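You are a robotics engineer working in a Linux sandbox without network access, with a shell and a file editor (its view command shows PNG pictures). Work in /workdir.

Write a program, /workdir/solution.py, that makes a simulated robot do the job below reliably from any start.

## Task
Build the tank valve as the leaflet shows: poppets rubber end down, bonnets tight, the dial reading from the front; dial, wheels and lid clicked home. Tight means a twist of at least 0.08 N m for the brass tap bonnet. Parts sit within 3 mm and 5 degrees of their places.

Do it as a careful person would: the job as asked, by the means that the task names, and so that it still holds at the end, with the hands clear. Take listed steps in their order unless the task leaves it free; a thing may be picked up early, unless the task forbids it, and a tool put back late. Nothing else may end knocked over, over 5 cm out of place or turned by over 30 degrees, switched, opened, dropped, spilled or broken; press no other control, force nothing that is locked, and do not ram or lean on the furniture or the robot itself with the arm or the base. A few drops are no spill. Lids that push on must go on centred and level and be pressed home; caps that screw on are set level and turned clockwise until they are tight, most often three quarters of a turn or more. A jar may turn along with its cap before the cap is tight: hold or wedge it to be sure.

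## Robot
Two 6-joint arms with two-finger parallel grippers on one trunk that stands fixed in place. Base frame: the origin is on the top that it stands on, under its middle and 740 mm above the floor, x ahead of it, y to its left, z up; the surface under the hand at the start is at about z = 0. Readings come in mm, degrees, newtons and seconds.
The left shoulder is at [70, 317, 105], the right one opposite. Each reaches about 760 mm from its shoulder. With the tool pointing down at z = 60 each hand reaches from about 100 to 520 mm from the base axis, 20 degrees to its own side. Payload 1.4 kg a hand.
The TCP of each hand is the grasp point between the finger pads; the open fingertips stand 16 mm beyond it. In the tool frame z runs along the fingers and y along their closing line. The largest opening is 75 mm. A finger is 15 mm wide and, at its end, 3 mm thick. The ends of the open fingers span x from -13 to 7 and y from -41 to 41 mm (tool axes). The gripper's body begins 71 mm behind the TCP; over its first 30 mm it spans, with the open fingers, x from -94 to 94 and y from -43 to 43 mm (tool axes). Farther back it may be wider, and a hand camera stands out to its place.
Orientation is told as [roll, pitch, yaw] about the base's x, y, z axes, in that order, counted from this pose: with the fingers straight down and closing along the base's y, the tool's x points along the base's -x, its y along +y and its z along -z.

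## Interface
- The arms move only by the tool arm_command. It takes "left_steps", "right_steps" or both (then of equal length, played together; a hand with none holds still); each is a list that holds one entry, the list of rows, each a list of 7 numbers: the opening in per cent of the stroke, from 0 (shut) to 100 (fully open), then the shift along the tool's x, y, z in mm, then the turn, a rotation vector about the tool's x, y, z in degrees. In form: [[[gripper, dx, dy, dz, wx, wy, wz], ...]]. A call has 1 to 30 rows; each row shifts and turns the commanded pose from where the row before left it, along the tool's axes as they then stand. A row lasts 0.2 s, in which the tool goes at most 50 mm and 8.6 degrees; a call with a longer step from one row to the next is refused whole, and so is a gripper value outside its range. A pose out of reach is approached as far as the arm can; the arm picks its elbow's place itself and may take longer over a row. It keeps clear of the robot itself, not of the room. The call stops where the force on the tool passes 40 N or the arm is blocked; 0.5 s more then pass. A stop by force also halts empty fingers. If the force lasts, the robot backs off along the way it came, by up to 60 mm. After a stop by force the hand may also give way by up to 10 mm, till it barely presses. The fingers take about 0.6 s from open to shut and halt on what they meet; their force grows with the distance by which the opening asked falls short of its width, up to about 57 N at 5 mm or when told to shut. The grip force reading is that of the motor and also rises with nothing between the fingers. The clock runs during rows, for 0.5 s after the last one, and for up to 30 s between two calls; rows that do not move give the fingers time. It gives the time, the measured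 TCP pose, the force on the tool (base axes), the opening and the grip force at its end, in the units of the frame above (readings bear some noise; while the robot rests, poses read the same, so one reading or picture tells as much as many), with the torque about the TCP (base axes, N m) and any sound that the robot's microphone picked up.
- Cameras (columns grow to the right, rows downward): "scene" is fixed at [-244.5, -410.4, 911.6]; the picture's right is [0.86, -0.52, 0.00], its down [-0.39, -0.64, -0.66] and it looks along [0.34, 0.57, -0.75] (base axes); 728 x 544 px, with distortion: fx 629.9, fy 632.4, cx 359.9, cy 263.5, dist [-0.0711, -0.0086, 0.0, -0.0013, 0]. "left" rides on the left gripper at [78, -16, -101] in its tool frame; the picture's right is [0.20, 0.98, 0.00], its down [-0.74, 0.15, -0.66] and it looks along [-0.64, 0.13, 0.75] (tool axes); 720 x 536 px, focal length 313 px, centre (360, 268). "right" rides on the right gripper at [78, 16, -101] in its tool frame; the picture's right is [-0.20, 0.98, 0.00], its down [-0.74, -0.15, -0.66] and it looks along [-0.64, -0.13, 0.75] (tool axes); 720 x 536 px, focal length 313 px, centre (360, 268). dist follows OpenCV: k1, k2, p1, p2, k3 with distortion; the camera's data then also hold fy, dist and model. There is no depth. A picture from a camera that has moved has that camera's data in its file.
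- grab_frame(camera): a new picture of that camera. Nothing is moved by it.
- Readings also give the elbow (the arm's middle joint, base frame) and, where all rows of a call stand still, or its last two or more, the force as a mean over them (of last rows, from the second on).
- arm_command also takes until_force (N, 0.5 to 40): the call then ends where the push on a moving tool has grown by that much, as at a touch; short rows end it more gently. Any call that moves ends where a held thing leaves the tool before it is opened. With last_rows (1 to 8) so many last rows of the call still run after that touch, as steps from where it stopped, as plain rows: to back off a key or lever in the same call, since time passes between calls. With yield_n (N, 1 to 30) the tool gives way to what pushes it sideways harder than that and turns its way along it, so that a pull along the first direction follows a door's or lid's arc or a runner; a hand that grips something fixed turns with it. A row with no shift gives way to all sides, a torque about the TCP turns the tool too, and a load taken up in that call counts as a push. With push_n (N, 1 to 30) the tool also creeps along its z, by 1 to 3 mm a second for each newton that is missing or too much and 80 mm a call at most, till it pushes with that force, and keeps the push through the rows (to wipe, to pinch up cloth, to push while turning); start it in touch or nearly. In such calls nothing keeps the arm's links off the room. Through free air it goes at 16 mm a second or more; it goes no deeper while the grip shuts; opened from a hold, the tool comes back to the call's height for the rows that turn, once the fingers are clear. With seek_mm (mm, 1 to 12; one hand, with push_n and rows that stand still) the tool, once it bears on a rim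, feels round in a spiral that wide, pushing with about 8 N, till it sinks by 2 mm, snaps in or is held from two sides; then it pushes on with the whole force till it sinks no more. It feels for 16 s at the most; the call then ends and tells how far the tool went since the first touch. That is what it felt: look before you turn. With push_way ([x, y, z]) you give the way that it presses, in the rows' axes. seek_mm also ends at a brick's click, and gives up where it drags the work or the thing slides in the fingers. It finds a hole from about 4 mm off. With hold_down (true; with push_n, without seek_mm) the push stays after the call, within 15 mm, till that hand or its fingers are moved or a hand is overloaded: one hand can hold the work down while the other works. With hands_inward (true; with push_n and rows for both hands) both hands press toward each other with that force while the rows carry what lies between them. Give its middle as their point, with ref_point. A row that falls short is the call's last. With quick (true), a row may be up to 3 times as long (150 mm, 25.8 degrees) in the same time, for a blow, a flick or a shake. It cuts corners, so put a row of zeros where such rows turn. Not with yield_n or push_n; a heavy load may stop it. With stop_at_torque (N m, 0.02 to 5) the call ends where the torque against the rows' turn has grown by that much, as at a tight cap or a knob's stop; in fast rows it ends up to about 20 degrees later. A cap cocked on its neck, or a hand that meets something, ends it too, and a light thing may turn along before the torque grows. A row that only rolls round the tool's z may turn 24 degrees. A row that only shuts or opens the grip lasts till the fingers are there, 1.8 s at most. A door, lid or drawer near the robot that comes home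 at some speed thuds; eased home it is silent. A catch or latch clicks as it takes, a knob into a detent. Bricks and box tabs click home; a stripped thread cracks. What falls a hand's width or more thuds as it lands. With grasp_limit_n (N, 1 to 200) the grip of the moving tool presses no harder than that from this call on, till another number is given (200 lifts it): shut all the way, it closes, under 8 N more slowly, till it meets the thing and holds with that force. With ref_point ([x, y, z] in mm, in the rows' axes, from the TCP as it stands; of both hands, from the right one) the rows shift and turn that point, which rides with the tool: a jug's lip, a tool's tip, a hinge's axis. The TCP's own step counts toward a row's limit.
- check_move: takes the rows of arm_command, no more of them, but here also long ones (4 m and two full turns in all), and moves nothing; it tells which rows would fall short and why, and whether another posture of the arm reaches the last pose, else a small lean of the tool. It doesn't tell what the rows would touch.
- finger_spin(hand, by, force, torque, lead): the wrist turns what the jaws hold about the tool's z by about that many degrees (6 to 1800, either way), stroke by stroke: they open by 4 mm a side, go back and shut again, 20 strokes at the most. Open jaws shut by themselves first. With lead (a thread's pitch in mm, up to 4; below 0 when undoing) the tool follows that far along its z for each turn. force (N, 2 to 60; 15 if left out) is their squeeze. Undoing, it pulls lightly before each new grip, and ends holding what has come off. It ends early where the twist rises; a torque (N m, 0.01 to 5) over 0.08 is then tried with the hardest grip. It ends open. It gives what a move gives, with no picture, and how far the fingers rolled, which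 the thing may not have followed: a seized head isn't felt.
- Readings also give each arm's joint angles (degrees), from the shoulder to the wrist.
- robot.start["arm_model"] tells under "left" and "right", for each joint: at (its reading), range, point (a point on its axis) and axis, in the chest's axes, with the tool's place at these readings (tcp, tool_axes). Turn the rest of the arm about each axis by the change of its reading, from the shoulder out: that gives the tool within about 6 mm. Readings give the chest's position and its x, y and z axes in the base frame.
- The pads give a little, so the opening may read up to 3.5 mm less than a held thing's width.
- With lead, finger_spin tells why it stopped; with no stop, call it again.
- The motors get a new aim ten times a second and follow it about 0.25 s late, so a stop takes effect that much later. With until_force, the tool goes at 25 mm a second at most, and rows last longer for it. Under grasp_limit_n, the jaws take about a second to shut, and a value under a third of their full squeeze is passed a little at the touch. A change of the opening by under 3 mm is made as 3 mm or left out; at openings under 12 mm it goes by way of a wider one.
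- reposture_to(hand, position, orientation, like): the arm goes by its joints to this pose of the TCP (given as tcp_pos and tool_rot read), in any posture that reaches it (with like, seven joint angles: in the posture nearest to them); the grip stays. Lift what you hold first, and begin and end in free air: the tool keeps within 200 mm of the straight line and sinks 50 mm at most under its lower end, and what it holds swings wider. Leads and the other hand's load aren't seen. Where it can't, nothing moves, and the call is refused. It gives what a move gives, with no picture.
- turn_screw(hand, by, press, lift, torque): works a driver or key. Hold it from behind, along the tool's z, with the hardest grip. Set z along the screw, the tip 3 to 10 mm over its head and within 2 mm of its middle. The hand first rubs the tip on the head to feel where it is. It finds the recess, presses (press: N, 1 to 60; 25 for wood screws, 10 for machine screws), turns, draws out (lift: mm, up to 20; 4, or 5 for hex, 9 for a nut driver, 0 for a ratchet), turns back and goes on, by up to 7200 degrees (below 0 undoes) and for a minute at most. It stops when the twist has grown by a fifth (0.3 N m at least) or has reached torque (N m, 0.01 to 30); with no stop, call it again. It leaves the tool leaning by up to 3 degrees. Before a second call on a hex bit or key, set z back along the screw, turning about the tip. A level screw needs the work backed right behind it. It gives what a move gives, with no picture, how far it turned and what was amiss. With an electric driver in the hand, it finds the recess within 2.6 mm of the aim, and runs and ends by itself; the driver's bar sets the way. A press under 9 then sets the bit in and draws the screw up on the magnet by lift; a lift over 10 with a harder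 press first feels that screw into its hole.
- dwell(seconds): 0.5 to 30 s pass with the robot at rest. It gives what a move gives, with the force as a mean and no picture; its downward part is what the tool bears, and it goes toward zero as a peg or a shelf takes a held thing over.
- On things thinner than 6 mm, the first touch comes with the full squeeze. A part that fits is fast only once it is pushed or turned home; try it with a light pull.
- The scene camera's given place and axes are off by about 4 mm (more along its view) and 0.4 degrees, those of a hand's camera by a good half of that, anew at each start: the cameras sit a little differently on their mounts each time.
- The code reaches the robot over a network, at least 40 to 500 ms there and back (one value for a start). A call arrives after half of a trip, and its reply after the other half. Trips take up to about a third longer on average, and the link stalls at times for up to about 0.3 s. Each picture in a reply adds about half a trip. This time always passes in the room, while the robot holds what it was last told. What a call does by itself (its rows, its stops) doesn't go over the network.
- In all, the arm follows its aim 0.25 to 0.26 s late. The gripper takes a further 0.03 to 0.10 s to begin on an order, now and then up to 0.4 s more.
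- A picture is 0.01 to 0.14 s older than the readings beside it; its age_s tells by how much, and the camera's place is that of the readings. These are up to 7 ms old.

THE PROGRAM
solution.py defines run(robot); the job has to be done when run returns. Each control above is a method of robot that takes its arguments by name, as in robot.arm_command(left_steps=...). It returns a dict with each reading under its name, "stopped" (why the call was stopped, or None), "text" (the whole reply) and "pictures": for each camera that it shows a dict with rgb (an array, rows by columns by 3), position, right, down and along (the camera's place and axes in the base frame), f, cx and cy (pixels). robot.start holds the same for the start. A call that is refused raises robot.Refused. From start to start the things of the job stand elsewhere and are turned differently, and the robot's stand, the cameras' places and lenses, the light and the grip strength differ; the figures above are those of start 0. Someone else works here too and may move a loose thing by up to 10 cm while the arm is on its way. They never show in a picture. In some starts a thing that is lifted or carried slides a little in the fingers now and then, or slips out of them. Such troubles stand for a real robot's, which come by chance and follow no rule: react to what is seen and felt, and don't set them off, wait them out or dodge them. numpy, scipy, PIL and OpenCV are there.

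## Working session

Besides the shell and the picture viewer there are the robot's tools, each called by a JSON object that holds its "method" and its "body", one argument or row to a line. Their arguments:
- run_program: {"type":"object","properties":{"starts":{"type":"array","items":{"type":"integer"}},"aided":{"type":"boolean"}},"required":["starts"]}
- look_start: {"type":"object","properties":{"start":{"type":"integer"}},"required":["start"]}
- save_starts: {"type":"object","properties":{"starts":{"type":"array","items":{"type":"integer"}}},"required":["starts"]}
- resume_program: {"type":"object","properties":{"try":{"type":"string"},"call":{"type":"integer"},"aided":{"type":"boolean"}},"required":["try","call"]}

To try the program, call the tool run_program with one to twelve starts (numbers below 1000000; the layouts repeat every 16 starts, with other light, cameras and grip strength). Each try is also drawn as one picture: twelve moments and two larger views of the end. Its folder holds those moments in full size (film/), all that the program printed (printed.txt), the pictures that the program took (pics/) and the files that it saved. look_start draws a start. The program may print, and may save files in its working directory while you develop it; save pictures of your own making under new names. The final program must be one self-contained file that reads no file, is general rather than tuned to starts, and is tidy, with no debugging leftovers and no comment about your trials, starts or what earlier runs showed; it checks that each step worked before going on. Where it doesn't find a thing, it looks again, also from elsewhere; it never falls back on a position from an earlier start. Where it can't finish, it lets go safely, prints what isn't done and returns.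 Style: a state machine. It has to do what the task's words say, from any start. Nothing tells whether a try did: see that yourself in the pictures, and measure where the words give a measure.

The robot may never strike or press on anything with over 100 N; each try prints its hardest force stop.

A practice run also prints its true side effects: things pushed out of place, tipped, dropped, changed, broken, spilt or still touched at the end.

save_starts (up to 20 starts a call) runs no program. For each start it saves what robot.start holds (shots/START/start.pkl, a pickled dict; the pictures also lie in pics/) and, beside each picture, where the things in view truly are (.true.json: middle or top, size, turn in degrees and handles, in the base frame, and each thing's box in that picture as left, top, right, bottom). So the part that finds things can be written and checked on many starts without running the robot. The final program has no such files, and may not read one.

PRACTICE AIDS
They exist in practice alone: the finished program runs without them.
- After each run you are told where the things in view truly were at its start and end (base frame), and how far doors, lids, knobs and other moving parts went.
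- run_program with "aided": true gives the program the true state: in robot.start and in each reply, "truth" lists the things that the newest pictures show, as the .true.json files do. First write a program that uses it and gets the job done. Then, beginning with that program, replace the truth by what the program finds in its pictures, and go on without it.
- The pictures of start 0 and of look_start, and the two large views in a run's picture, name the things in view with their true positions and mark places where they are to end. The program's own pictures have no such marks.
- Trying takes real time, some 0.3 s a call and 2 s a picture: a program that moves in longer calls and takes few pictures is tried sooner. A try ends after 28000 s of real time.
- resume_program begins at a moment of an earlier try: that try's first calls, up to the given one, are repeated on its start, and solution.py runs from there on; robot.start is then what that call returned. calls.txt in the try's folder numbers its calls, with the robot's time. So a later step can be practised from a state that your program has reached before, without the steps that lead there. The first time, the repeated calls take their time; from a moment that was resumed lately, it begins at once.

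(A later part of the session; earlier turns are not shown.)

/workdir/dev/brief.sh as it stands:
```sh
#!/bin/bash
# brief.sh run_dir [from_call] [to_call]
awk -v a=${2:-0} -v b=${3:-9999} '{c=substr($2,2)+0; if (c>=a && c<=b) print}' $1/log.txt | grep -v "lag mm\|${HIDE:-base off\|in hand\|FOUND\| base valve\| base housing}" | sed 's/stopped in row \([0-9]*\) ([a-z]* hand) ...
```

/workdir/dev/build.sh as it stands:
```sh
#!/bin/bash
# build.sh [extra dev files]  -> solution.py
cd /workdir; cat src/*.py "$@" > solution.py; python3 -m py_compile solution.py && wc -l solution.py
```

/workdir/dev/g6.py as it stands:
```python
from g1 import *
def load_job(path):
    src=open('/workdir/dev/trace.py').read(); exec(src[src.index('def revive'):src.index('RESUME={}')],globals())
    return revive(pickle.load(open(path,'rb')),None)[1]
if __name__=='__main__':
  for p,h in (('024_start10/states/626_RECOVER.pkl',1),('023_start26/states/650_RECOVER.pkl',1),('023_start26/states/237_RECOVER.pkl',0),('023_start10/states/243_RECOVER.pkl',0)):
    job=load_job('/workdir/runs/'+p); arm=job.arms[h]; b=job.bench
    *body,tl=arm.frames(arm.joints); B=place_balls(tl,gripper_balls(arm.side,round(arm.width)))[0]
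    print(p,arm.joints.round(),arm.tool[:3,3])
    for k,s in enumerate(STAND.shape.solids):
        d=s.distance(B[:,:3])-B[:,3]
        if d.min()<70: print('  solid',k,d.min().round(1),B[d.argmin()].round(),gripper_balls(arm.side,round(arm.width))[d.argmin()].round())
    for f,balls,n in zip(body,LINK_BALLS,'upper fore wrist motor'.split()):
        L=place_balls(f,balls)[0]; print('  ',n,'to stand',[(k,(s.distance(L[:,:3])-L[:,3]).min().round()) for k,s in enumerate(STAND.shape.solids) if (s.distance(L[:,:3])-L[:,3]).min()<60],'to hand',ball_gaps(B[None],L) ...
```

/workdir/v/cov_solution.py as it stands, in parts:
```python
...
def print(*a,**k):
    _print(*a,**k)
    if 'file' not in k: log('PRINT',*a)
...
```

{"method": "run_program", "body": {
  "starts": [202,203,204,205,206,207,208,209]
}}

```text
start 202: the program ran to its end; ended at 1979 s after 874 calls; force stops 0; side effects: none; picture: runs/040_start202/film.png
truly, at the start (base frame, mm): tap poppet middle [372.0, -285.0, 24.0], turned -28.0 degrees; tap poppet middle [408.0, -304.0, 24.0], turned -28.0 degrees; gauge magnet rotor middle [254.0, -361.0, 10.0], turned -95.0 degrees; yellow valve housing middle [753.0, 14.0, 38.0], turned -171.0 degrees; vent hose stub middle [615.0, -125.0, 19.0], turned -141.0 degrees; vent hose stub middle [750.0, -116.0, 19.0], turned -120.0 degrees; brass tap bonnet middle [221.0, -121.0, 16.0], turned -10.0 degrees; red hand wheel middle [318.0, -23.0, 8.0], turned 99.0 degrees; brass tap bonnet middle [121.0, -170.0, 11.0], turned -95.0 degrees; green hand wheel middle [313.0, -101.0, 8.0], turned 142.0 degrees; level dial middle [109.0, -92.0, 8.0], turned -1.0 degrees; clear housing lid middle [221.0, 137.0, 14.0], turned 46.0 degrees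; small drilled block middle [390.0, -294.0, 11.0], turned -28.0 degrees; tank valve leaflet middle [595.0, 227.0, 133.0], turned -4.0 degrees
truly, at the end (base frame, mm): yellow valve housing middle [500.0, -85.0, 78.0], turned 0.0 degrees; vent hose stub middle [423.0, -85.0, 97.0], turned -180.0 degrees; vent hose stub middle [578.0, -86.0, 97.0], turned 0.0 degrees; brass tap bonnet middle [473.0, -71.0, 88.0], turned -150.0 degrees; red hand wheel middle [473.0, -71.0, 101.0], turned 59.0 degrees; green hand wheel middle [527.0, -71.0, 101.0], turned -90.0 degrees; level dial middle [500.0, -107.0, 82.0], turned 1.0 degrees; clear housing lid middle [500.0, -85.0, 123.0], turned 0.0 degrees; small drilled block middle [390.0, -294.0, 11.0], turned -28.0 degrees
Setback: the fingers did not get down to the bonnet
The valve is built.

start 203: the program ran to its end; ended at 1155 s after 517 calls; force stops 0; side effects: none; picture: runs/040_start203/film.png
truly, at the start (base frame, mm): tap poppet middle [151.0, 169.0, 24.0], turned -78.0 degrees; tap poppet middle [151.0, 38.0, 14.0], turned 49.0 degrees; gauge magnet rotor middle [273.0, 406.0, 10.0], turned -171.0 degrees; yellow valve housing middle [295.0, -298.0, 38.0], turned 22.0 degrees; vent hose stub middle [431.0, -361.0, 19.0], turned 116.0 degrees; vent hose stub middle [84.0, -142.0, 19.0], turned -46.0 degrees; red hand wheel middle [184.0, -82.0, 8.0], turned 45.0 degrees; brass tap bonnet middle [220.0, 304.0, 11.0], turned 159.0 degrees; green hand wheel middle [427.0, 380.0, 8.0], turned -163.0 degrees; level dial middle [336.0, 251.0, 8.0], turned -99.0 degrees; clear housing lid middle [460.0, 208.0, 14.0], turned 76.0 degrees; tank valve leaflet middle [608.0, -154.0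, 133.0], turned -94.0 degrees; small drilled block middle [155.0, 150.0, 11.0], turned -78.0 degrees
truly, at the end (base frame, mm): yellow valve housing middle [315.0, 0.0, 78.0], turned 90.0 degrees; vent hose stub middle [315.0, -78.0, 97.0], turned -90.0 degrees; vent hose stub middle [315.0, 78.0, 97.0], turned 90.0 degrees; brass tap bonnet middle [329.0, 27.0, 88.0], turned -60.0 degrees; red hand wheel middle [329.0, 27.0, 101.0], turned 120.0 degrees; level dial middle [293.0, 0.0, 82.0], turned -90.0 degrees; clear housing lid middle [315.0, 0.0, 123.0], turned 90.0 degrees
The valve is built.

start 204: the program ran to its end; ended at 1348 s after 587 calls; force stops 0; side effects: none; picture: runs/040_start204/film.png
truly, at the start (base frame, mm): tap poppet middle [241.0, 57.0, 24.0], turned -116.0 degrees; gauge magnet rotor middle [529.0, 166.0, 10.0], turned 70.0 degrees; yellow valve housing middle [295.0, -315.0, 38.0], turned 166.0 degrees; vent hose stub middle [317.0, -473.0, 19.0], turned -67.0 degrees; vent hose stub middle [148.0, -333.0, 19.0], turned -160.0 degrees; brass tap bonnet middle [159.0, 81.0, 11.0], turned -100.0 degrees; red hand wheel middle [174.0, -34.0, 8.0], turned -28.0 degrees; brass tap bonnet middle [374.0, 174.0, 11.0], turned -1.0 degrees; green hand wheel middle [220.0, 345.0, 8.0], turned -178.0 degrees; level dial middle [232.0, 184.0, 8.0], turned -139.0 degrees; clear housing lid middle [566.0, 54.0, 14.0], turned 89.0 degrees; tank valve leaflet middle [578.0, -294.0, 133.0], turned -94.0 degrees; small drilled block middle [250.0, 75.0, 11.0], turned -116.0 degrees
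truly, at the end (base frame, mm): yellow valve housing middle [315.0, -100.0, 78.0], turned -90.0 degrees; vent hose stub middle [316.0, -22.0, 97.0], turned 90.0 degrees; vent hose stub middle [314.0, -178.0, 97.0], turned -90.0 degrees; red hand wheel middle [329.0, -73.0, 101.0], turned -30.0 degrees; green hand wheel middle [329.0, -127.0, 101.0], turned 0.0 degrees; level dial middle [293.0, -100.0, 82.0], turned -90.0 degrees; clear housing lid middle [315.0, -100.0, 123.0], turned 180.0 degrees
Setback: the rotor has slipped out of the fingers
Setback: the hose stub has slipped out of the fingers
The valve is built.

start 205: the program ran to its end; ended at 1151 s after 560 calls; force stops 0; side effects: none; picture: runs/040_start205/film.png
truly, at the start (base frame, mm): tap poppet middle [343.0, 198.0, 24.0], turned -76.0 degrees; tap poppet middle [195.0, 52.0, 14.0], turned -32.0 degrees; gauge magnet rotor middle [97.0, 68.0, 10.0], turned -91.0 degrees; yellow valve housing middle [275.0, -241.0, 38.0], turned -123.0 degrees; vent hose stub middle [414.0, -225.0, 19.0], turned -68.0 degrees; vent hose stub middle [465.0, -409.0, 19.0], turned -30.0 degrees; brass tap bonnet middle [180.0, 197.0, 16.0], turned -120.0 degrees; red hand wheel middle [460.0, -96.0, 8.0], turned -166.0 degrees; brass tap bonnet middle [160.0, 357.0, 11.0], turned 24.0 degrees; green hand wheel middle [461.0, 48.0, 8.0], turned -164.0 degrees; level dial middle [219.0, 416.0, 8.0], turned 135.0 degrees; clear housing lid middle [481.0, 376.0, 14.0], turned 107.0 degrees; small drilled block middle [348.0, 179.0, 11.0], turned -76.0 degrees; tank valve leaflet middle [617.0, -28.0, 133.0], turned -92.0 degrees
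truly, at the end (base frame, mm): yellow valve housing middle [315.0, 0.0, 78.0], turned -90.0 degrees; vent hose stub middle [315.0, -78.0, 97.0], turned -90.0 degrees; vent hose stub middle [315.0, 77.0, 97.0], turned 90.0 degrees; red hand wheel middle [329.0, 27.0, 101.0], turned -150.0 degrees; green hand wheel middle [329.0, -27.0, 101.0], turned -179.0 degrees; level dial middle [293.0, 0.0, 82.0], turned -89.0 degrees; clear housing lid middle [315.0, 0.0, 123.0], turned -90.0 degrees; small drilled block middle [348.0, 179.0, 11.0], turned -76.0 degrees
Setback: the fingers did not get down to the bonnet
Setback: the fingers did not get down to the bonnet
Setback: the bonnet has slipped out of the fingers
The valve is built.

start 206: the program ran to its end; ended at 1057 s after 531 calls; force stops 0; side effects: none; picture: runs/040_start206/film.png
truly, at the start (base frame, mm): tap poppet middle [128.0, -10.0, 24.0], turned -119.0 degrees; tap poppet middle [109.0, -45.0, 24.0], turned -119.0 degrees; gauge magnet rotor middle [336.0, -13.0, 10.0], turned 57.0 degrees; yellow valve housing middle [83.0, -614.0, 38.0], turned 24.0 degrees; vent hose stub middle [409.0, -454.0, 19.0], turned 54.0 degrees; vent hose stub middle [267.0, -313.0, 19.0], turned 66.0 degrees; brass tap bonnet middle [173.0, 106.0, 16.0], turned -85.0 degrees; red hand wheel middle [341.0, -84.0, 8.0], turned 81.0 degrees; brass tap bonnet middle [380.0, 244.0, 11.0], turned 87.0 degrees; green hand wheel middle [149.0, -208.0, 8.0], turned 24.0 degrees; clear housing lid middle [480.0, 112.0, 14.0], turned -64.0 degrees; tank valve leaflet middle [624.0, -258.0, 133.0], turned -85.0 degrees; small drilled block middle [118.0, -27.0, 11.0], turned -119.0 degrees
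truly, at the end (base frame, mm): yellow valve housing middle [315.0, -200.0, 78.0], turned -90.0 degrees; vent hose stub middle [316.0, -122.0, 97.0], turned 90.0 degrees; vent hose stub middle [315.0, -277.0, 97.0], turned -90.0 degrees; brass tap bonnet middle [329.0, -173.0, 88.0], turned -120.0 degrees; red hand wheel middle [329.0, -173.0, 101.0], turned -61.0 degrees; brass tap bonnet middle [329.0, -227.0, 88.0], turned 119.0 degrees; green hand wheel middle [329.0, -227.0, 101.0], turned -90.0 degrees; clear housing lid middle [315.0, -200.0, 123.0], turned 0.0 degrees
The valve is built.

start 207: the program ran to its end; ended at 1169 s after 514 calls; force stops 0; side effects: none; picture: runs/040_start207/film.png
truly, at the start (base frame, mm): tap poppet middle [163.0, 62.0, 24.0], turned -70.0 degrees; tap poppet middle [245.0, 32.0, 14.0], turned 101.0 degrees; gauge magnet rotor middle [352.0, 215.0, 10.0], turned 166.0 degrees; yellow valve housing middle [352.0, -361.0, 38.0], turned -18.0 degrees; vent hose stub middle [131.0, -465.0, 19.0], turned -7.0 degrees; vent hose stub middle [464.0, -98.0, 19.0], turned -26.0 degrees; brass tap bonnet middle [287.0, 78.0, 11.0], turned 119.0 degrees; red hand wheel middle [145.0, -133.0, 8.0], turned 3.0 degrees; brass tap bonnet middle [273.0, 192.0, 11.0], turned 91.0 degrees; green hand wheel middle [198.0, 205.0, 8.0], turned 23.0 degrees; level dial middle [437.0, 302.0, 8.0], turned -114.0 degrees; clear housing lid middle [508.0, 160.0, 14.0], turned 144.0 degrees; tank valve leaflet middle [642.0, -175.0, 133.0], turned -85.0 degrees; small drilled block middle [170.0, 43.0, 11.0], turned -70.0 degrees
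truly, at the end (base frame, mm): yellow valve housing middle [315.0, -100.0, 78.0], turned 90.0 degrees; vent hose stub middle [315.0, -22.0, 97.0], turned 90.0 degrees; vent hose stub middle [314.0, -178.0, 97.0], turned -90.0 degrees; brass tap bonnet middle [329.0, -73.0, 88.0], turned 60.0 degrees; red hand wheel middle [329.0, -73.0, 101.0], turned 61.0 degrees; brass tap bonnet middle [329.0, -127.0, 88.0], turned -180.0 degrees; green hand wheel middle [329.0, -127.0, 101.0], turned -32.0 degrees; level dial middle [293.0, -100.0, 82.0], turned -89.0 degrees; clear housing lid middle [315.0, -100.0, 123.0], turned 90.0 degrees
The valve is built.

start 208: the program ran to its end; ended at 1108 s after 528 calls; force stops 0; side effects: none; picture: runs/040_start208/film.png
truly, at the start (base frame, mm): tap poppet middle [156.0, 453.0, 24.0], turned -73.0 degrees; tap poppet middle [168.0, 415.0, 24.0], turned -73.0 degrees; gauge magnet rotor middle [340.0, 667.0, 10.0], turned -47.0 degrees; yellow valve housing middle [380.0, 0.0, 38.0], turned -169.0 degrees; vent hose stub middle [245.0, 59.0, 19.0], turned 179.0 degrees; vent hose stub middle [126.0, -158.0, 19.0], turned -62.0 degrees; brass tap bonnet middle [268.0, 510.0, 11.0], turned 38.0 degrees; red hand wheel middle [478.0, 231.0, 8.0], turned -73.0 degrees; brass tap bonnet middle [217.0, 573.0, 11.0], turned -135.0 degrees; green hand wheel middle [89.0, 641.0, 8.0], turned -93.0 degrees; level dial middle [302.0, 571.0, 8.0], turned -82.0 degrees; clear housing lid middle [426.0, 495.0, 14.0], turned -82.0 degrees; small drilled block middle [162.0, 434.0, 11.0], turned -73.0 degrees
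truly, at the end (base frame, mm): yellow valve housing middle [315.0, 250.0, 78.0], turned -90.0 degrees; vent hose stub middle [316.0, 172.0, 97.0], turned -89.0 degrees; vent hose stub middle [315.0, 328.0, 97.0], turned 90.0 degrees; brass tap bonnet middle [329.0, 223.0, 88.0], turned -121.0 degrees; red hand wheel middle [329.0, 277.0, 101.0], turned 121.0 degrees; brass tap bonnet middle [329.0, 277.0, 88.0], turned 121.0 degrees; green hand wheel middle [329.0, 223.0, 101.0], turned -29.0 degrees; level dial middle [293.0, 250.0, 82.0], turned -91.0 degrees; clear housing lid middle [315.0, 250.0, 123.0], turned -90.0 degrees
Setback: the green wheel has slipped out of the fingers
The valve is built.

start 209: the program ran to its end; ended at 1147 s after 484 calls; force stops 0; side effects: none; picture: runs/040_start209/film.png
truly, at the start (base frame, mm): tap poppet middle [187.0, -86.0, 24.0], turned -94.0 degrees; tap poppet middle [333.0, -135.0, 14.0], turned -8.0 degrees; gauge magnet rotor middle [323.0, -50.0, 10.0], turned 23.0 degrees; yellow valve housing middle [135.0, -530.0, 38.0], turned 45.0 degrees; vent hose stub middle [374.0, -459.0, 19.0], turned 172.0 degrees; vent hose stub middle [199.0, -747.0, 19.0], turned 72.0 degrees; brass tap bonnet middle [275.0, -43.0, 16.0], turned -129.0 degrees; red hand wheel middle [406.0, -183.0, 8.0], turned 66.0 degrees; brass tap bonnet middle [188.0, 34.0, 11.0], turned 152.0 degrees; green hand wheel middle [382.0, 188.0, 8.0], turned -90.0 degrees; level dial middle [358.0, 63.0, 8.0], turned -79.0 degrees; clear housing lid middle [520.0, 37.0, 14.0], turned -76.0 degrees; tank valve leaflet middle [596.0, -353.0, 133.0], turned -91.0 degrees; small drilled block middle [186.0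, -106.0, 11.0], turned -94.0 degrees
truly, at the end (base frame, mm): tap poppet middle [329.0, -273.0, 76.0], turned -95.0 degrees; gauge magnet rotor middle [293.0, -300.0, 72.0], turned 98.0 degrees; yellow valve housing middle [315.0, -300.0, 78.0], turned 90.0 degrees; vent hose stub middle [315.0, -223.0, 97.0], turned 90.0 degrees; vent hose stub middle [315.0, -378.0, 97.0], turned -90.0 degrees; brass tap bonnet middle [329.0, -273.0, 88.0], turned -178.0 degrees; red hand wheel middle [329.0, -273.0, 101.0], turned 150.0 degrees; brass tap bonnet middle [329.0, -327.0, 88.0], turned -120.0 degrees; green hand wheel middle [329.0, -327.0, 101.0], turned -31.0 degrees; level dial middle [293.0, -300.0, 82.0], turned -92.0 degrees; clear housing lid middle [315.0, -300.0, 123.0], turned -90.0 degrees
The valve is built.
```

```bash
cd /workdir; grep -h LOOKS runs/040_*/log.txt | cut -c1-200; cat > dev/cast5.py <<'E'
from g6 import *
for d in sorted(glob.glob('/workdir/runs/040_*')):
    f=sorted(glob.glob(d+'/states/*'),key=lambda f:int(os.path.basename(f).split('_')[0]))[-1]
    job=load_job(f); print(d[-3:],{k:np.median(v,0).round(2).tolist() for k,v in job.spotter.casts.items()})
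E
cd dev; OMP_NUM_THREADS=1 python3 cast5.py | sed 's/\([0-9]\.[0-9][0-9]\)[0-9]*/\1/g'; cd ..; for d in runs/040_*; do echo $d surveys $(grep -c ' SURVEY$' $d/log.txt) gone $(grep -c 'confirm.*False' $d/log.txt) moves $(grep -c ' MOVE ' $d/log.txt) bug $(grep -c BUG $d/log.txt); done; grep -E "MOVE|PRINT|confirm.*False" runs/040_start202/log.txt | cut -c1-190
```

```text
   0 c0   LOOKS {'left': ('orange', 0.8, 0.0, 2.5), 'right': ('magenta', 1.0, 0.6, 0.0), 'scene': ('blue', 0.8, 0.0, 2.5)}
   0 c0   LOOKS {'left': ('magenta', 0.8, 0.6, 2.5), 'right': ('magenta', 1.0, 0.6, 0.0), 'scene': ('orange', 1.0, 0.0, 2.5)}
   0 c0   LOOKS {'left': ('blue', 1.2, 0.0, 0.0), 'right': ('blue', 1.2, 0.6, 2.5), 'scene': ('green', 1.0, 0.0, 0.0)}
   0 c0   LOOKS {'left': ('blue', 1.2, 0.0, 0.0), 'right': ('orange', 1.2, 0.0, 0.0), 'scene': ('magenta', 1.2, 0.0, 0.0)}
   0 c0   LOOKS {'left': ('blue', 1.0, 0.6, 0.0), 'right': ('blue', 1.2, 0.0, 2.5), 'scene': ('blue', 1.0, 0.6, 2.5)}
   0 c0   LOOKS {'left': ('blue', 0.8, 0.6, 0.0), 'right': ('blue', 1.0, 0.0, 2.5), 'scene': ('orange', 1.0, 0.6, 0.0)}
   0 c0   LOOKS {'left': ('magenta', 1.2, 0.0, 2.5), 'right': ('magenta', 0.8, 0.0, 0.0), 'scene': ('orange', 0.8, 0.0, 2.5)}
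   0 c0   LOOKS {'left': ('blue', 1.0, 0.0, 2.5), 'right': ('magenta', 0.8, 0.0, 2.5), 'scene': ('blue', 1.2, 0.0, 0.0)}
202 {'left': [4.53, 0.21, 0.20], 'right': [4.73, 0.18, -0.11], 'scene': [4.53, -0.20, -0.07]}
203 {'left': [4.55, 0.20, -0.10], 'right': [4.71, 0.25, -0.09], 'scene': [4.92, 0.28, 0.25]}
204 {'left': [4.86, -0.18, -0.05], 'right': [4.86, -0.18, -0.05], 'scene': [4.78, -0.14, 0.28]}
205 {'right': [4.98, 0.25, 0.21], 'left': [4.92, -0.20, -0.14], 'scene': [4.78, 0.20, -0.11]}
206 {'right': [4.71, -0.18, -0.10], 'left': [4.65, -0.20, -0.11], 'scene': [4.76, -0.20, -0.11]}
207 {'right': [4.67, -0.20, -0.09], 'left': [4.48, -0.21, -0.09], 'scene': [4.73, 0.23, 0.25]}
208 {'left': [4.86, 0.20, -0.12], 'right': [4.51, 0.23, -0.07], 'scene': [4.55, 0.25, 0.20]}
209 {'right': [4.59, 0.18, -0.15], 'left': [4.73, -0.28, -0.18], 'scene': [5.01, -0.20, -0.15]}
runs/040_start202 surveys 34 gone 0 moves 18 bug 0
runs/040_start203 surveys 16 gone 0 moves 13 bug 0
runs/040_start204 surveys 24 gone 0 moves 18 bug 0
runs/040_start205 surveys 21 gone 0 moves 17 bug 0
runs/040_start206 surveys 20 gone 1 moves 13 bug 0
runs/040_start207 surveys 15 gone 1 moves 13 bug 0
runs/040_start208 surveys 17 gone 0 moves 14 bug 0
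runs/040_start209 surveys 15 gone 0 moves 13 bug 0
 365 c122 MOVE left poppet right cost 6.6 from [ 372.9 -284.2   24.1] tilt 15/15 w 12 bite 4 final
 387 c147 MOVE right poppet right cost 11.5 from [ 408.3 -303.    24.1] tilt 23/23 w 12 bite 4 final
 411 c172 MOVE left bonnet right cost 5.4 from [ 221.2 -120.2   16.2] tilt 15/15 w 22 bite 4.0 final
 528 c316 MOVE right bonnet left cost 68.3 from [ 119.4 -170.9   10.9] tilt 15/15 w 25 bite 4 RELAY [ 171.9 -106.    10.9] tilt 90>90
 534 c326 PRINT Setback: the fingers did not get down to the bonnet
 535 c328 MOVE right bonnet right cost 71.4 from [ 120.7 -169.6   10.8] tilt 15/15 w 25 bite 4 RELAY [ 171.9 -106.    10.9] tilt 90>90
 551 c345 MOVE right bonnet right cost 33.9 from [ 179.8 -120.7   10.9] tilt 45/45 w 25 bite 4 final
 721 c523 MOVE rotor right cost 9.7 from [ 253.5 -361.4   10. ] tilt 15/15 w 20 bite 1 final
 745 c545 MOVE dial right cost 8.5 from [109.5 -92.8   7.5] tilt 23/22 w 36 bite 4 final
 799 c587 MOVE red wheel right cost 4.5 from [318.4 -23.3   8. ] tilt 15/15 w 33 bite 4 final
 829 c612 MOVE green wheel right cost 9.4 from [ 313.4 -100.7    8. ] tilt 30/30 w 33 bite 4 final
 925 c699 MOVE housing right cost 54.5 from [ 615.4 -124.5   18.9] tilt 38/38 w 40 bite 4 RELAY [ 240. -210.    0.] tilt 0>0
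 942 c715 MOVE housing left cost 122.9 from [755.4  16.3  37.6] tilt 68/68 w 3 bite 6 RELAY [180. -60.   0.] tilt 0>0
 964 c738 MOVE housing right cost 6.1 from [180.3 -62.3  37.6] tilt 23/23 w 3 bite 8 final
 989 c765 MOVE left hose stub right cost 7.0 from [ 241.7 -208.9   18.9] tilt 15/15 w 31.5 bite 5 final
1018 c788 MOVE right hose stub right cost 160.7 from [ 749.2 -113.7   18.9] tilt 53/53 w 26 bite 4.0 RELAY [ 240. -210.    0.] tilt 0>0
1045 c806 MOVE right hose stub right cost 40.2 from [ 242.4 -212.    18.9] tilt 0/0 w 40 bite 4 RELAY [ 240. -210.    0.] tilt 0>0
1065 c822 MOVE right hose stub right cost 26.5 from [ 240.1 -210.6   18.9] tilt 38/38 w 40 bite 2 final
1097 c848 MOVE lid right cost 8.0 from [221.  137.2  13.4] tilt 23/23 w 37 bite 5 final
1128 c874 PRINT The valve is built.
```

```bash
cd /workdir; W=200 dev/brief.sh runs/040_start202 345 523 | grep -vE "arm r [0-9]+ (\{'grasp|t[0-9]+ tcp)" | cut -c1-200 | head -120
```

```text
c345 SURVEY
c345 PLAN
c345 MOVE right bonnet right cost 33.9 from [ 179.8 -120.7 10.9] tilt 45/45 w 25 bite 4 final
c345 APPROACH
c347 dwe r 0 {'seconds': 0.5} t849 tcp [179.3, -117.2, 70.3] F [0.7, 0.0, -0.2] w 47.2
c348 confirm bonnet True at [ 180.2 -120.1 10.7] tilt 90 yaw 145 doubt 1.7 scores [0.73, 0.72, 0.51, 0.46]
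c348 GRASP
c350 arm r 6 u12 t853 tcp [179.9, -115.5, 24.5] F [-0.1, -0.2, 0.4] w 47.2
c353 load bonnet q0.78 197 at [ 180.3 -119.5 54.5] tilt 90.3 yaw 148.5
c353 CARRY
c356 dwe r 0 {'seconds': 0.5} t874 tcp [521.5, -78.7, 135.6] F [0.8, -0.1, -0.4] w 24.2
c356 INSERT
c357 load bonnet q0.72 193 at [527.7 -72.4 127. ] tilt 1.8 yaw 89.9
c357 over seat [ -0.1 1.1 108.3 0.3 -2.1 -0.1]
c358 arm r 4 u10 t877 tcp [523.4, -78.7, 122.8] F [-0.6, 0.1, -0.4] w 24.2
c359 load bonnet q0.77 196 at [529. -72.8 111.1] tilt 2.2 yaw 89.9
c359 over seat [-3.7 -1.5 92.7 0.3 1.8 -0.1]
c363 arm r 4 u7 t884 tcp [521.5, -75.6, 116.8] F [0.2, -0.7, 1.0] w 24.2
c364 load bonnet q0.80 196 at [527.5 -69.3 105.3] tilt 0.9 yaw 90.1
c364 over seat [ 0.9 0.1 88.2 -0.8 -0.1 0.1]
c365 load bonnet q0.81 196 at [527.5 -69.3 105.3] tilt 0.9 yaw 90.1
c365 over seat [ 0.9 0.1 88.2 -0.8 -0.2 0.1]
c367 load bonnet q0.76 193 at [528.1 -68.9 120.7] tilt 1.8 yaw 90.1
c367 over seat [ 1.3 -0.6 102.4 -0. -2. 0. ]
c368 arm r 2 u10 t892 tcp [521.8, -76.8, 120.7] F [0.3, 1.5, 0.4] w 24.2
c369 load bonnet q0.77 197 at [527.5 -71. 109.6] tilt 2.0 yaw 90.0
c369 over seat [-1.3 0.4 90.9 0.2 1.4 -0. ]
c372 arm r 4 u7 t898 tcp [522.5, -76.2, 117.9] F [0.3, -1.4, 2.4] w 24.2
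c373 load bonnet q0.79 197 at [528.4 -70. 106.2] tilt 1.1 yaw 90.0
c373 over seat [ 2. 0.3 89.1 -0.8 0.4 -0.1]
c374 load bonnet q0.80 197 at [528.4 -70. 106.1] tilt 1.2 yaw 89.9
c374 over seat [ 1.8 0.4 88.9 -0.7 0.6 -0.1]
c376 load bonnet q0.76 193 at [528. -68.9 120.5] tilt 1.4 yaw 90.2
c376 over seat [ 2.3 -0. 101.5 -0.2 -1.6 0.1]
c377 arm r 2 u10 t906 tcp [522.4, -77.5, 122.0] F [-1.2, 0.6, -1.3] w 24.2
c378 load bonnet q0.79 197 at [528.1 -71.6 111. ] tilt 1.7 yaw 89.9
c378 over seat [-1.5 -0.3 92.5 -0. 1.2 -0.2]
c382 arm r 4 u7 t913 tcp [522.5, -76.7, 116.9] F [0.7, -1.1, 1.1] w 24.2
c383 load bonnet q0.81 197 at [528.4 -70.5 105.4] tilt 0.9 yaw 90.2
c383 over seat [ 0.9 0.1 88.2 -0.7 0.3 0.1]
c384 load bonnet q0.80 197 at [528.4 -70.5 105.4] tilt 0.9 yaw 90.1
c384 over seat [ 0.9 0.2 88.2 -0.7 0.2 0.1]
c386 load bonnet q0.76 195 at [528.1 -70.5 119.7] tilt 0.6 yaw 90.2
c386 over seat [ 0.7 -0. 100.9 -0.2 -0.4 0.2]
c387 arm r 2 u10 t920 tcp [522.3, -77.1, 124.0] F [0.0, -0.5, -0.9] w 24.2
c388 load bonnet q0.81 196 at [528.1 -70.9 112.5] tilt 1.0 yaw 90.0
c388 over seat [-0.3 0.8 93.1 0.3 0.5 -0. ]
c393 arm r 4 u7 t928 tcp [523.0, -76.0, 116.7] F [-2.8, 0.5, -1.1] w 24.2
c394 load bonnet q0.80 196 at [529. -69.8 105.2] tilt 1.2 yaw 90.0
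c394 over seat [ 0.7 -1.6 86.2 -0.4 0.2 -0. ]
c395 arm r 7 u7 t933 tcp [522.2, -76.4, 105.4] F [3.0, -0.9, 1.5] w 24.2
c395 RELEASE
c397 CHECK
c398 check bonnet q0.76 186 at [527.6 -71.5 95.1] tilt 0.9 yaw 90.8
c398 off [-0.5 -0.1 6.9 0.6 -0.7 0. ] likeness fast False
c398 SCREW
c400 dwe r 0 {'seconds': 0.5} t947 tcp [524.5, -69.9, 132.7] F [0.5, 1.0, 0.4] w 34.2
c402 arm r 6 u12 t950 tcp [522.6, -69.9, 102.2] F [1.5, 0.7, 0.2] w 34.2
c405 arm r 9 {'stop_at_torque': 0.1} t957 tcp [519.4, -64.0, 105.3] F [-1.7, -2.4, -0.8] w 21.6 T [0.11, -0.01, 0.04] yaw 2.2
c409 arm r 9 {'stop_at_torque': 0.1} t966 tcp [521.1, -64.0, 105.4] F [-0.4, -2.6, 0.3] w 21.6 T [0.17, 0.0, 0.0] yaw 2.4
c413 arm r 9 {'stop_at_torque': 0.1} t976 tcp [520.0, -64.1, 104.7] F [1.2, -0.7, 0.4] w 21.6 T [0.05, -0.1, 0.04] yaw 2.2
c418 arm r 9 {'stop_at_torque': 0.1} t987 tcp [519.7, -64.2, 102.9] F [-1.8, -1.3, 0.1] w 21.6 T [0.14, -0.07, 0.02] yaw 2.6
c424 arm r 9 {'stop_at_torque': 0.1} t999 tcp [521.1, -64.1, 104.6] F [-1.4, -1.4, 0.9] w 21.6 T [0.11, -0.1, 0.02] yaw 2.7
c428 arm r 9 {'stop_at_torque': 0.1} t1008 tcp [520.8, -64.1, 103.6] F [-0.5, -1.2, -0.9] w 21.6 T [0.04, 0.02, 0.08] yaw 2.4
c435 arm r 9 {'stop_at_torque': 0.1} t1021 tcp [521.1, -64.5, 103.4] F [-1.2, -0.8, -0.4] w 21.6 T [-0.03, -0.08, 0.04] yaw 2.7
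c439 arm r 9 {'stop_at_torque': 0.1} t1031 tcp [519.7, -64.4, 102.4] F [-1.2, -1.7, -0.4] w 21.6 T [-0.06, -0.06, 0.03] yaw 2.1
c443 arm r 9 {'stop_at_torque': 0.1} t1041 tcp [519.5, -64.3, 103.5] F [-1.9, -2.0, -0.5] w 21.6 T [-0.03, 0.01, 0.05] yaw 2.1
c448 arm r 9 {'stop_at_torque': 0.1} t1052 tcp [519.9, -64.3, 102.2] F [-0.9, -0.7, 0.3] w 21.6 T [-0.03, -0.02, 0.05] yaw 2.5
c452 arm r 9 {'stop_at_torque': 0.1} t1061 tcp [518.7, -64.0, 103.1] F [-2.0, -2.2, 1.0] w 21.6 T [0.13, -0.08, 0.05] yaw 2.0
c457 arm r 9 {'stop_at_torque': 0.1} t1072 tcp [520.1, -64.0, 103.5] F [-1.5, -2.4, 0.6] w 21.6 T [0.07, -0.11, 0.06] yaw 2.4
c461 arm r 9 {'stop_at_torque': 0.1} t1081 tcp [519.7, -63.8, 102.8] F [0.9, -2.1, 0.3] w 21.6 T [0.06, 0.07, 0.03] yaw 2.1
c467 arm r 9 {'stop_at_torque': 0.1} t1094 tcp [520.8, -64.5, 105.1] F [-1.2, -1.0, -0.3] w 21.6 T [-0.05, -0.08, 0.06] yaw 2.2
c474 arm r 9 {'stop_at_torque': 0.1} t1107 tcp [519.3, -64.3, 103.7] F [1.5, -0.4, 0.2] w 21.6 T [0.01, -0.03, 0.04] yaw 2.5
c479 arm r 9 {'stop_at_torque': 0.1} t1117 tcp [520.8, -64.2, 103.8] F [2.1, -0.3, 0.1] w 21.6 T [0.04, 0.07, 0.04] yaw 2.4
c483 arm r 9 {'stop_at_torque': 0.1} t1126 tcp [520.1, -64.3, 103.4] F [-1.9, -2.1, -0.2] w 21.6 T [0.05, -0.11, 0.1] yaw 2.0
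c488 arm r 9 {'stop_at_torque': 0.1} t1138 tcp [519.8, -64.2, 104.0] F [1.5, 0.1, -0.2] w 21.6 T [-0.07, 0.05, 0.05] yaw 2.5
c493 arm r 9 {'stop_at_torque': 0.1} t1149 tcp [520.0, -63.9, 102.3] F [-1.0, -1.6, 0.0] w 21.6 T [0.01, -0.08, 0.03] yaw 2.4
c498 arm r 9 {'stop_at_torque': 0.1} t1159 tcp [519.8, -64.1, 103.6] F [-1.8, -0.8, -0.3] w 21.6 T [0.02, -0.03, 0.03] yaw 2.7
c502 arm r 9 {'stop_at_torque': 0.1} t1169 tcp [519.9, -64.0, 103.2] F [2.2, 1.3, 0.7] w 21.6 T [0.1, 0.08, 0.06] yaw 2.2
c507 arm r 9 {'stop_at_torque': 0.1} t1180 tcp [519.5, -64.1, 102.5] F [0.0, -1.4, 0.4] w 21.6 T [0.01, 0.1, 0.04] yaw 2.5
c514 arm r 9 {'stop_at_torque': 0.1} t1193 tcp [519.7, -64.2, 103.7] F [1.4, 1.0, -0.1] w 21.6 T [0.03, 0.14, -0.01] yaw 2.4
c518 arm r 9 {'stop_at_torque': 0.1} t1203 tcp [520.7, -65.4, 103.7] F [1.1, 0.8, 2.2] w 21.6 T [0.04, 0.06, -0.11] yaw 12.7 stopped in row 9 (right hand): the torque grew by the amount asked; the com
c520 arm r 11 {'stop_at_torque': 0.2} t1208 tcp [520.1, -64.0, 103.3] F [-0.3, -0.3, 0.6] w 21.2 T [0.07, 0.0, -0.07] yaw 1.9 stopped in row 9 (right hand): the torque grew by the amount asked; the co
c522 CHECK
c523 check bonnet q0.79 254 at [526.8 -70.9 88.4] tilt 0.4 yaw 90.6
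c523 off [-0. 0.4 0.2 -0.4 -0.1 -0. ] likeness fast True
c523 SURVEY
c523 PLAN
c523 MOVE rotor right cost 9.7 from [ 253.5 -361.4 10. ] tilt 15/15 w 20 bite 1 final
c523 APPROACH
```

```bash
cd /workdir; dev/build.sh dev/trace.py; rm -rf runs/038_start216/states runs/038_start216/pics/[1-9][0-9][0-9][0-9]*_*
```

```text
2804 solution.py
```

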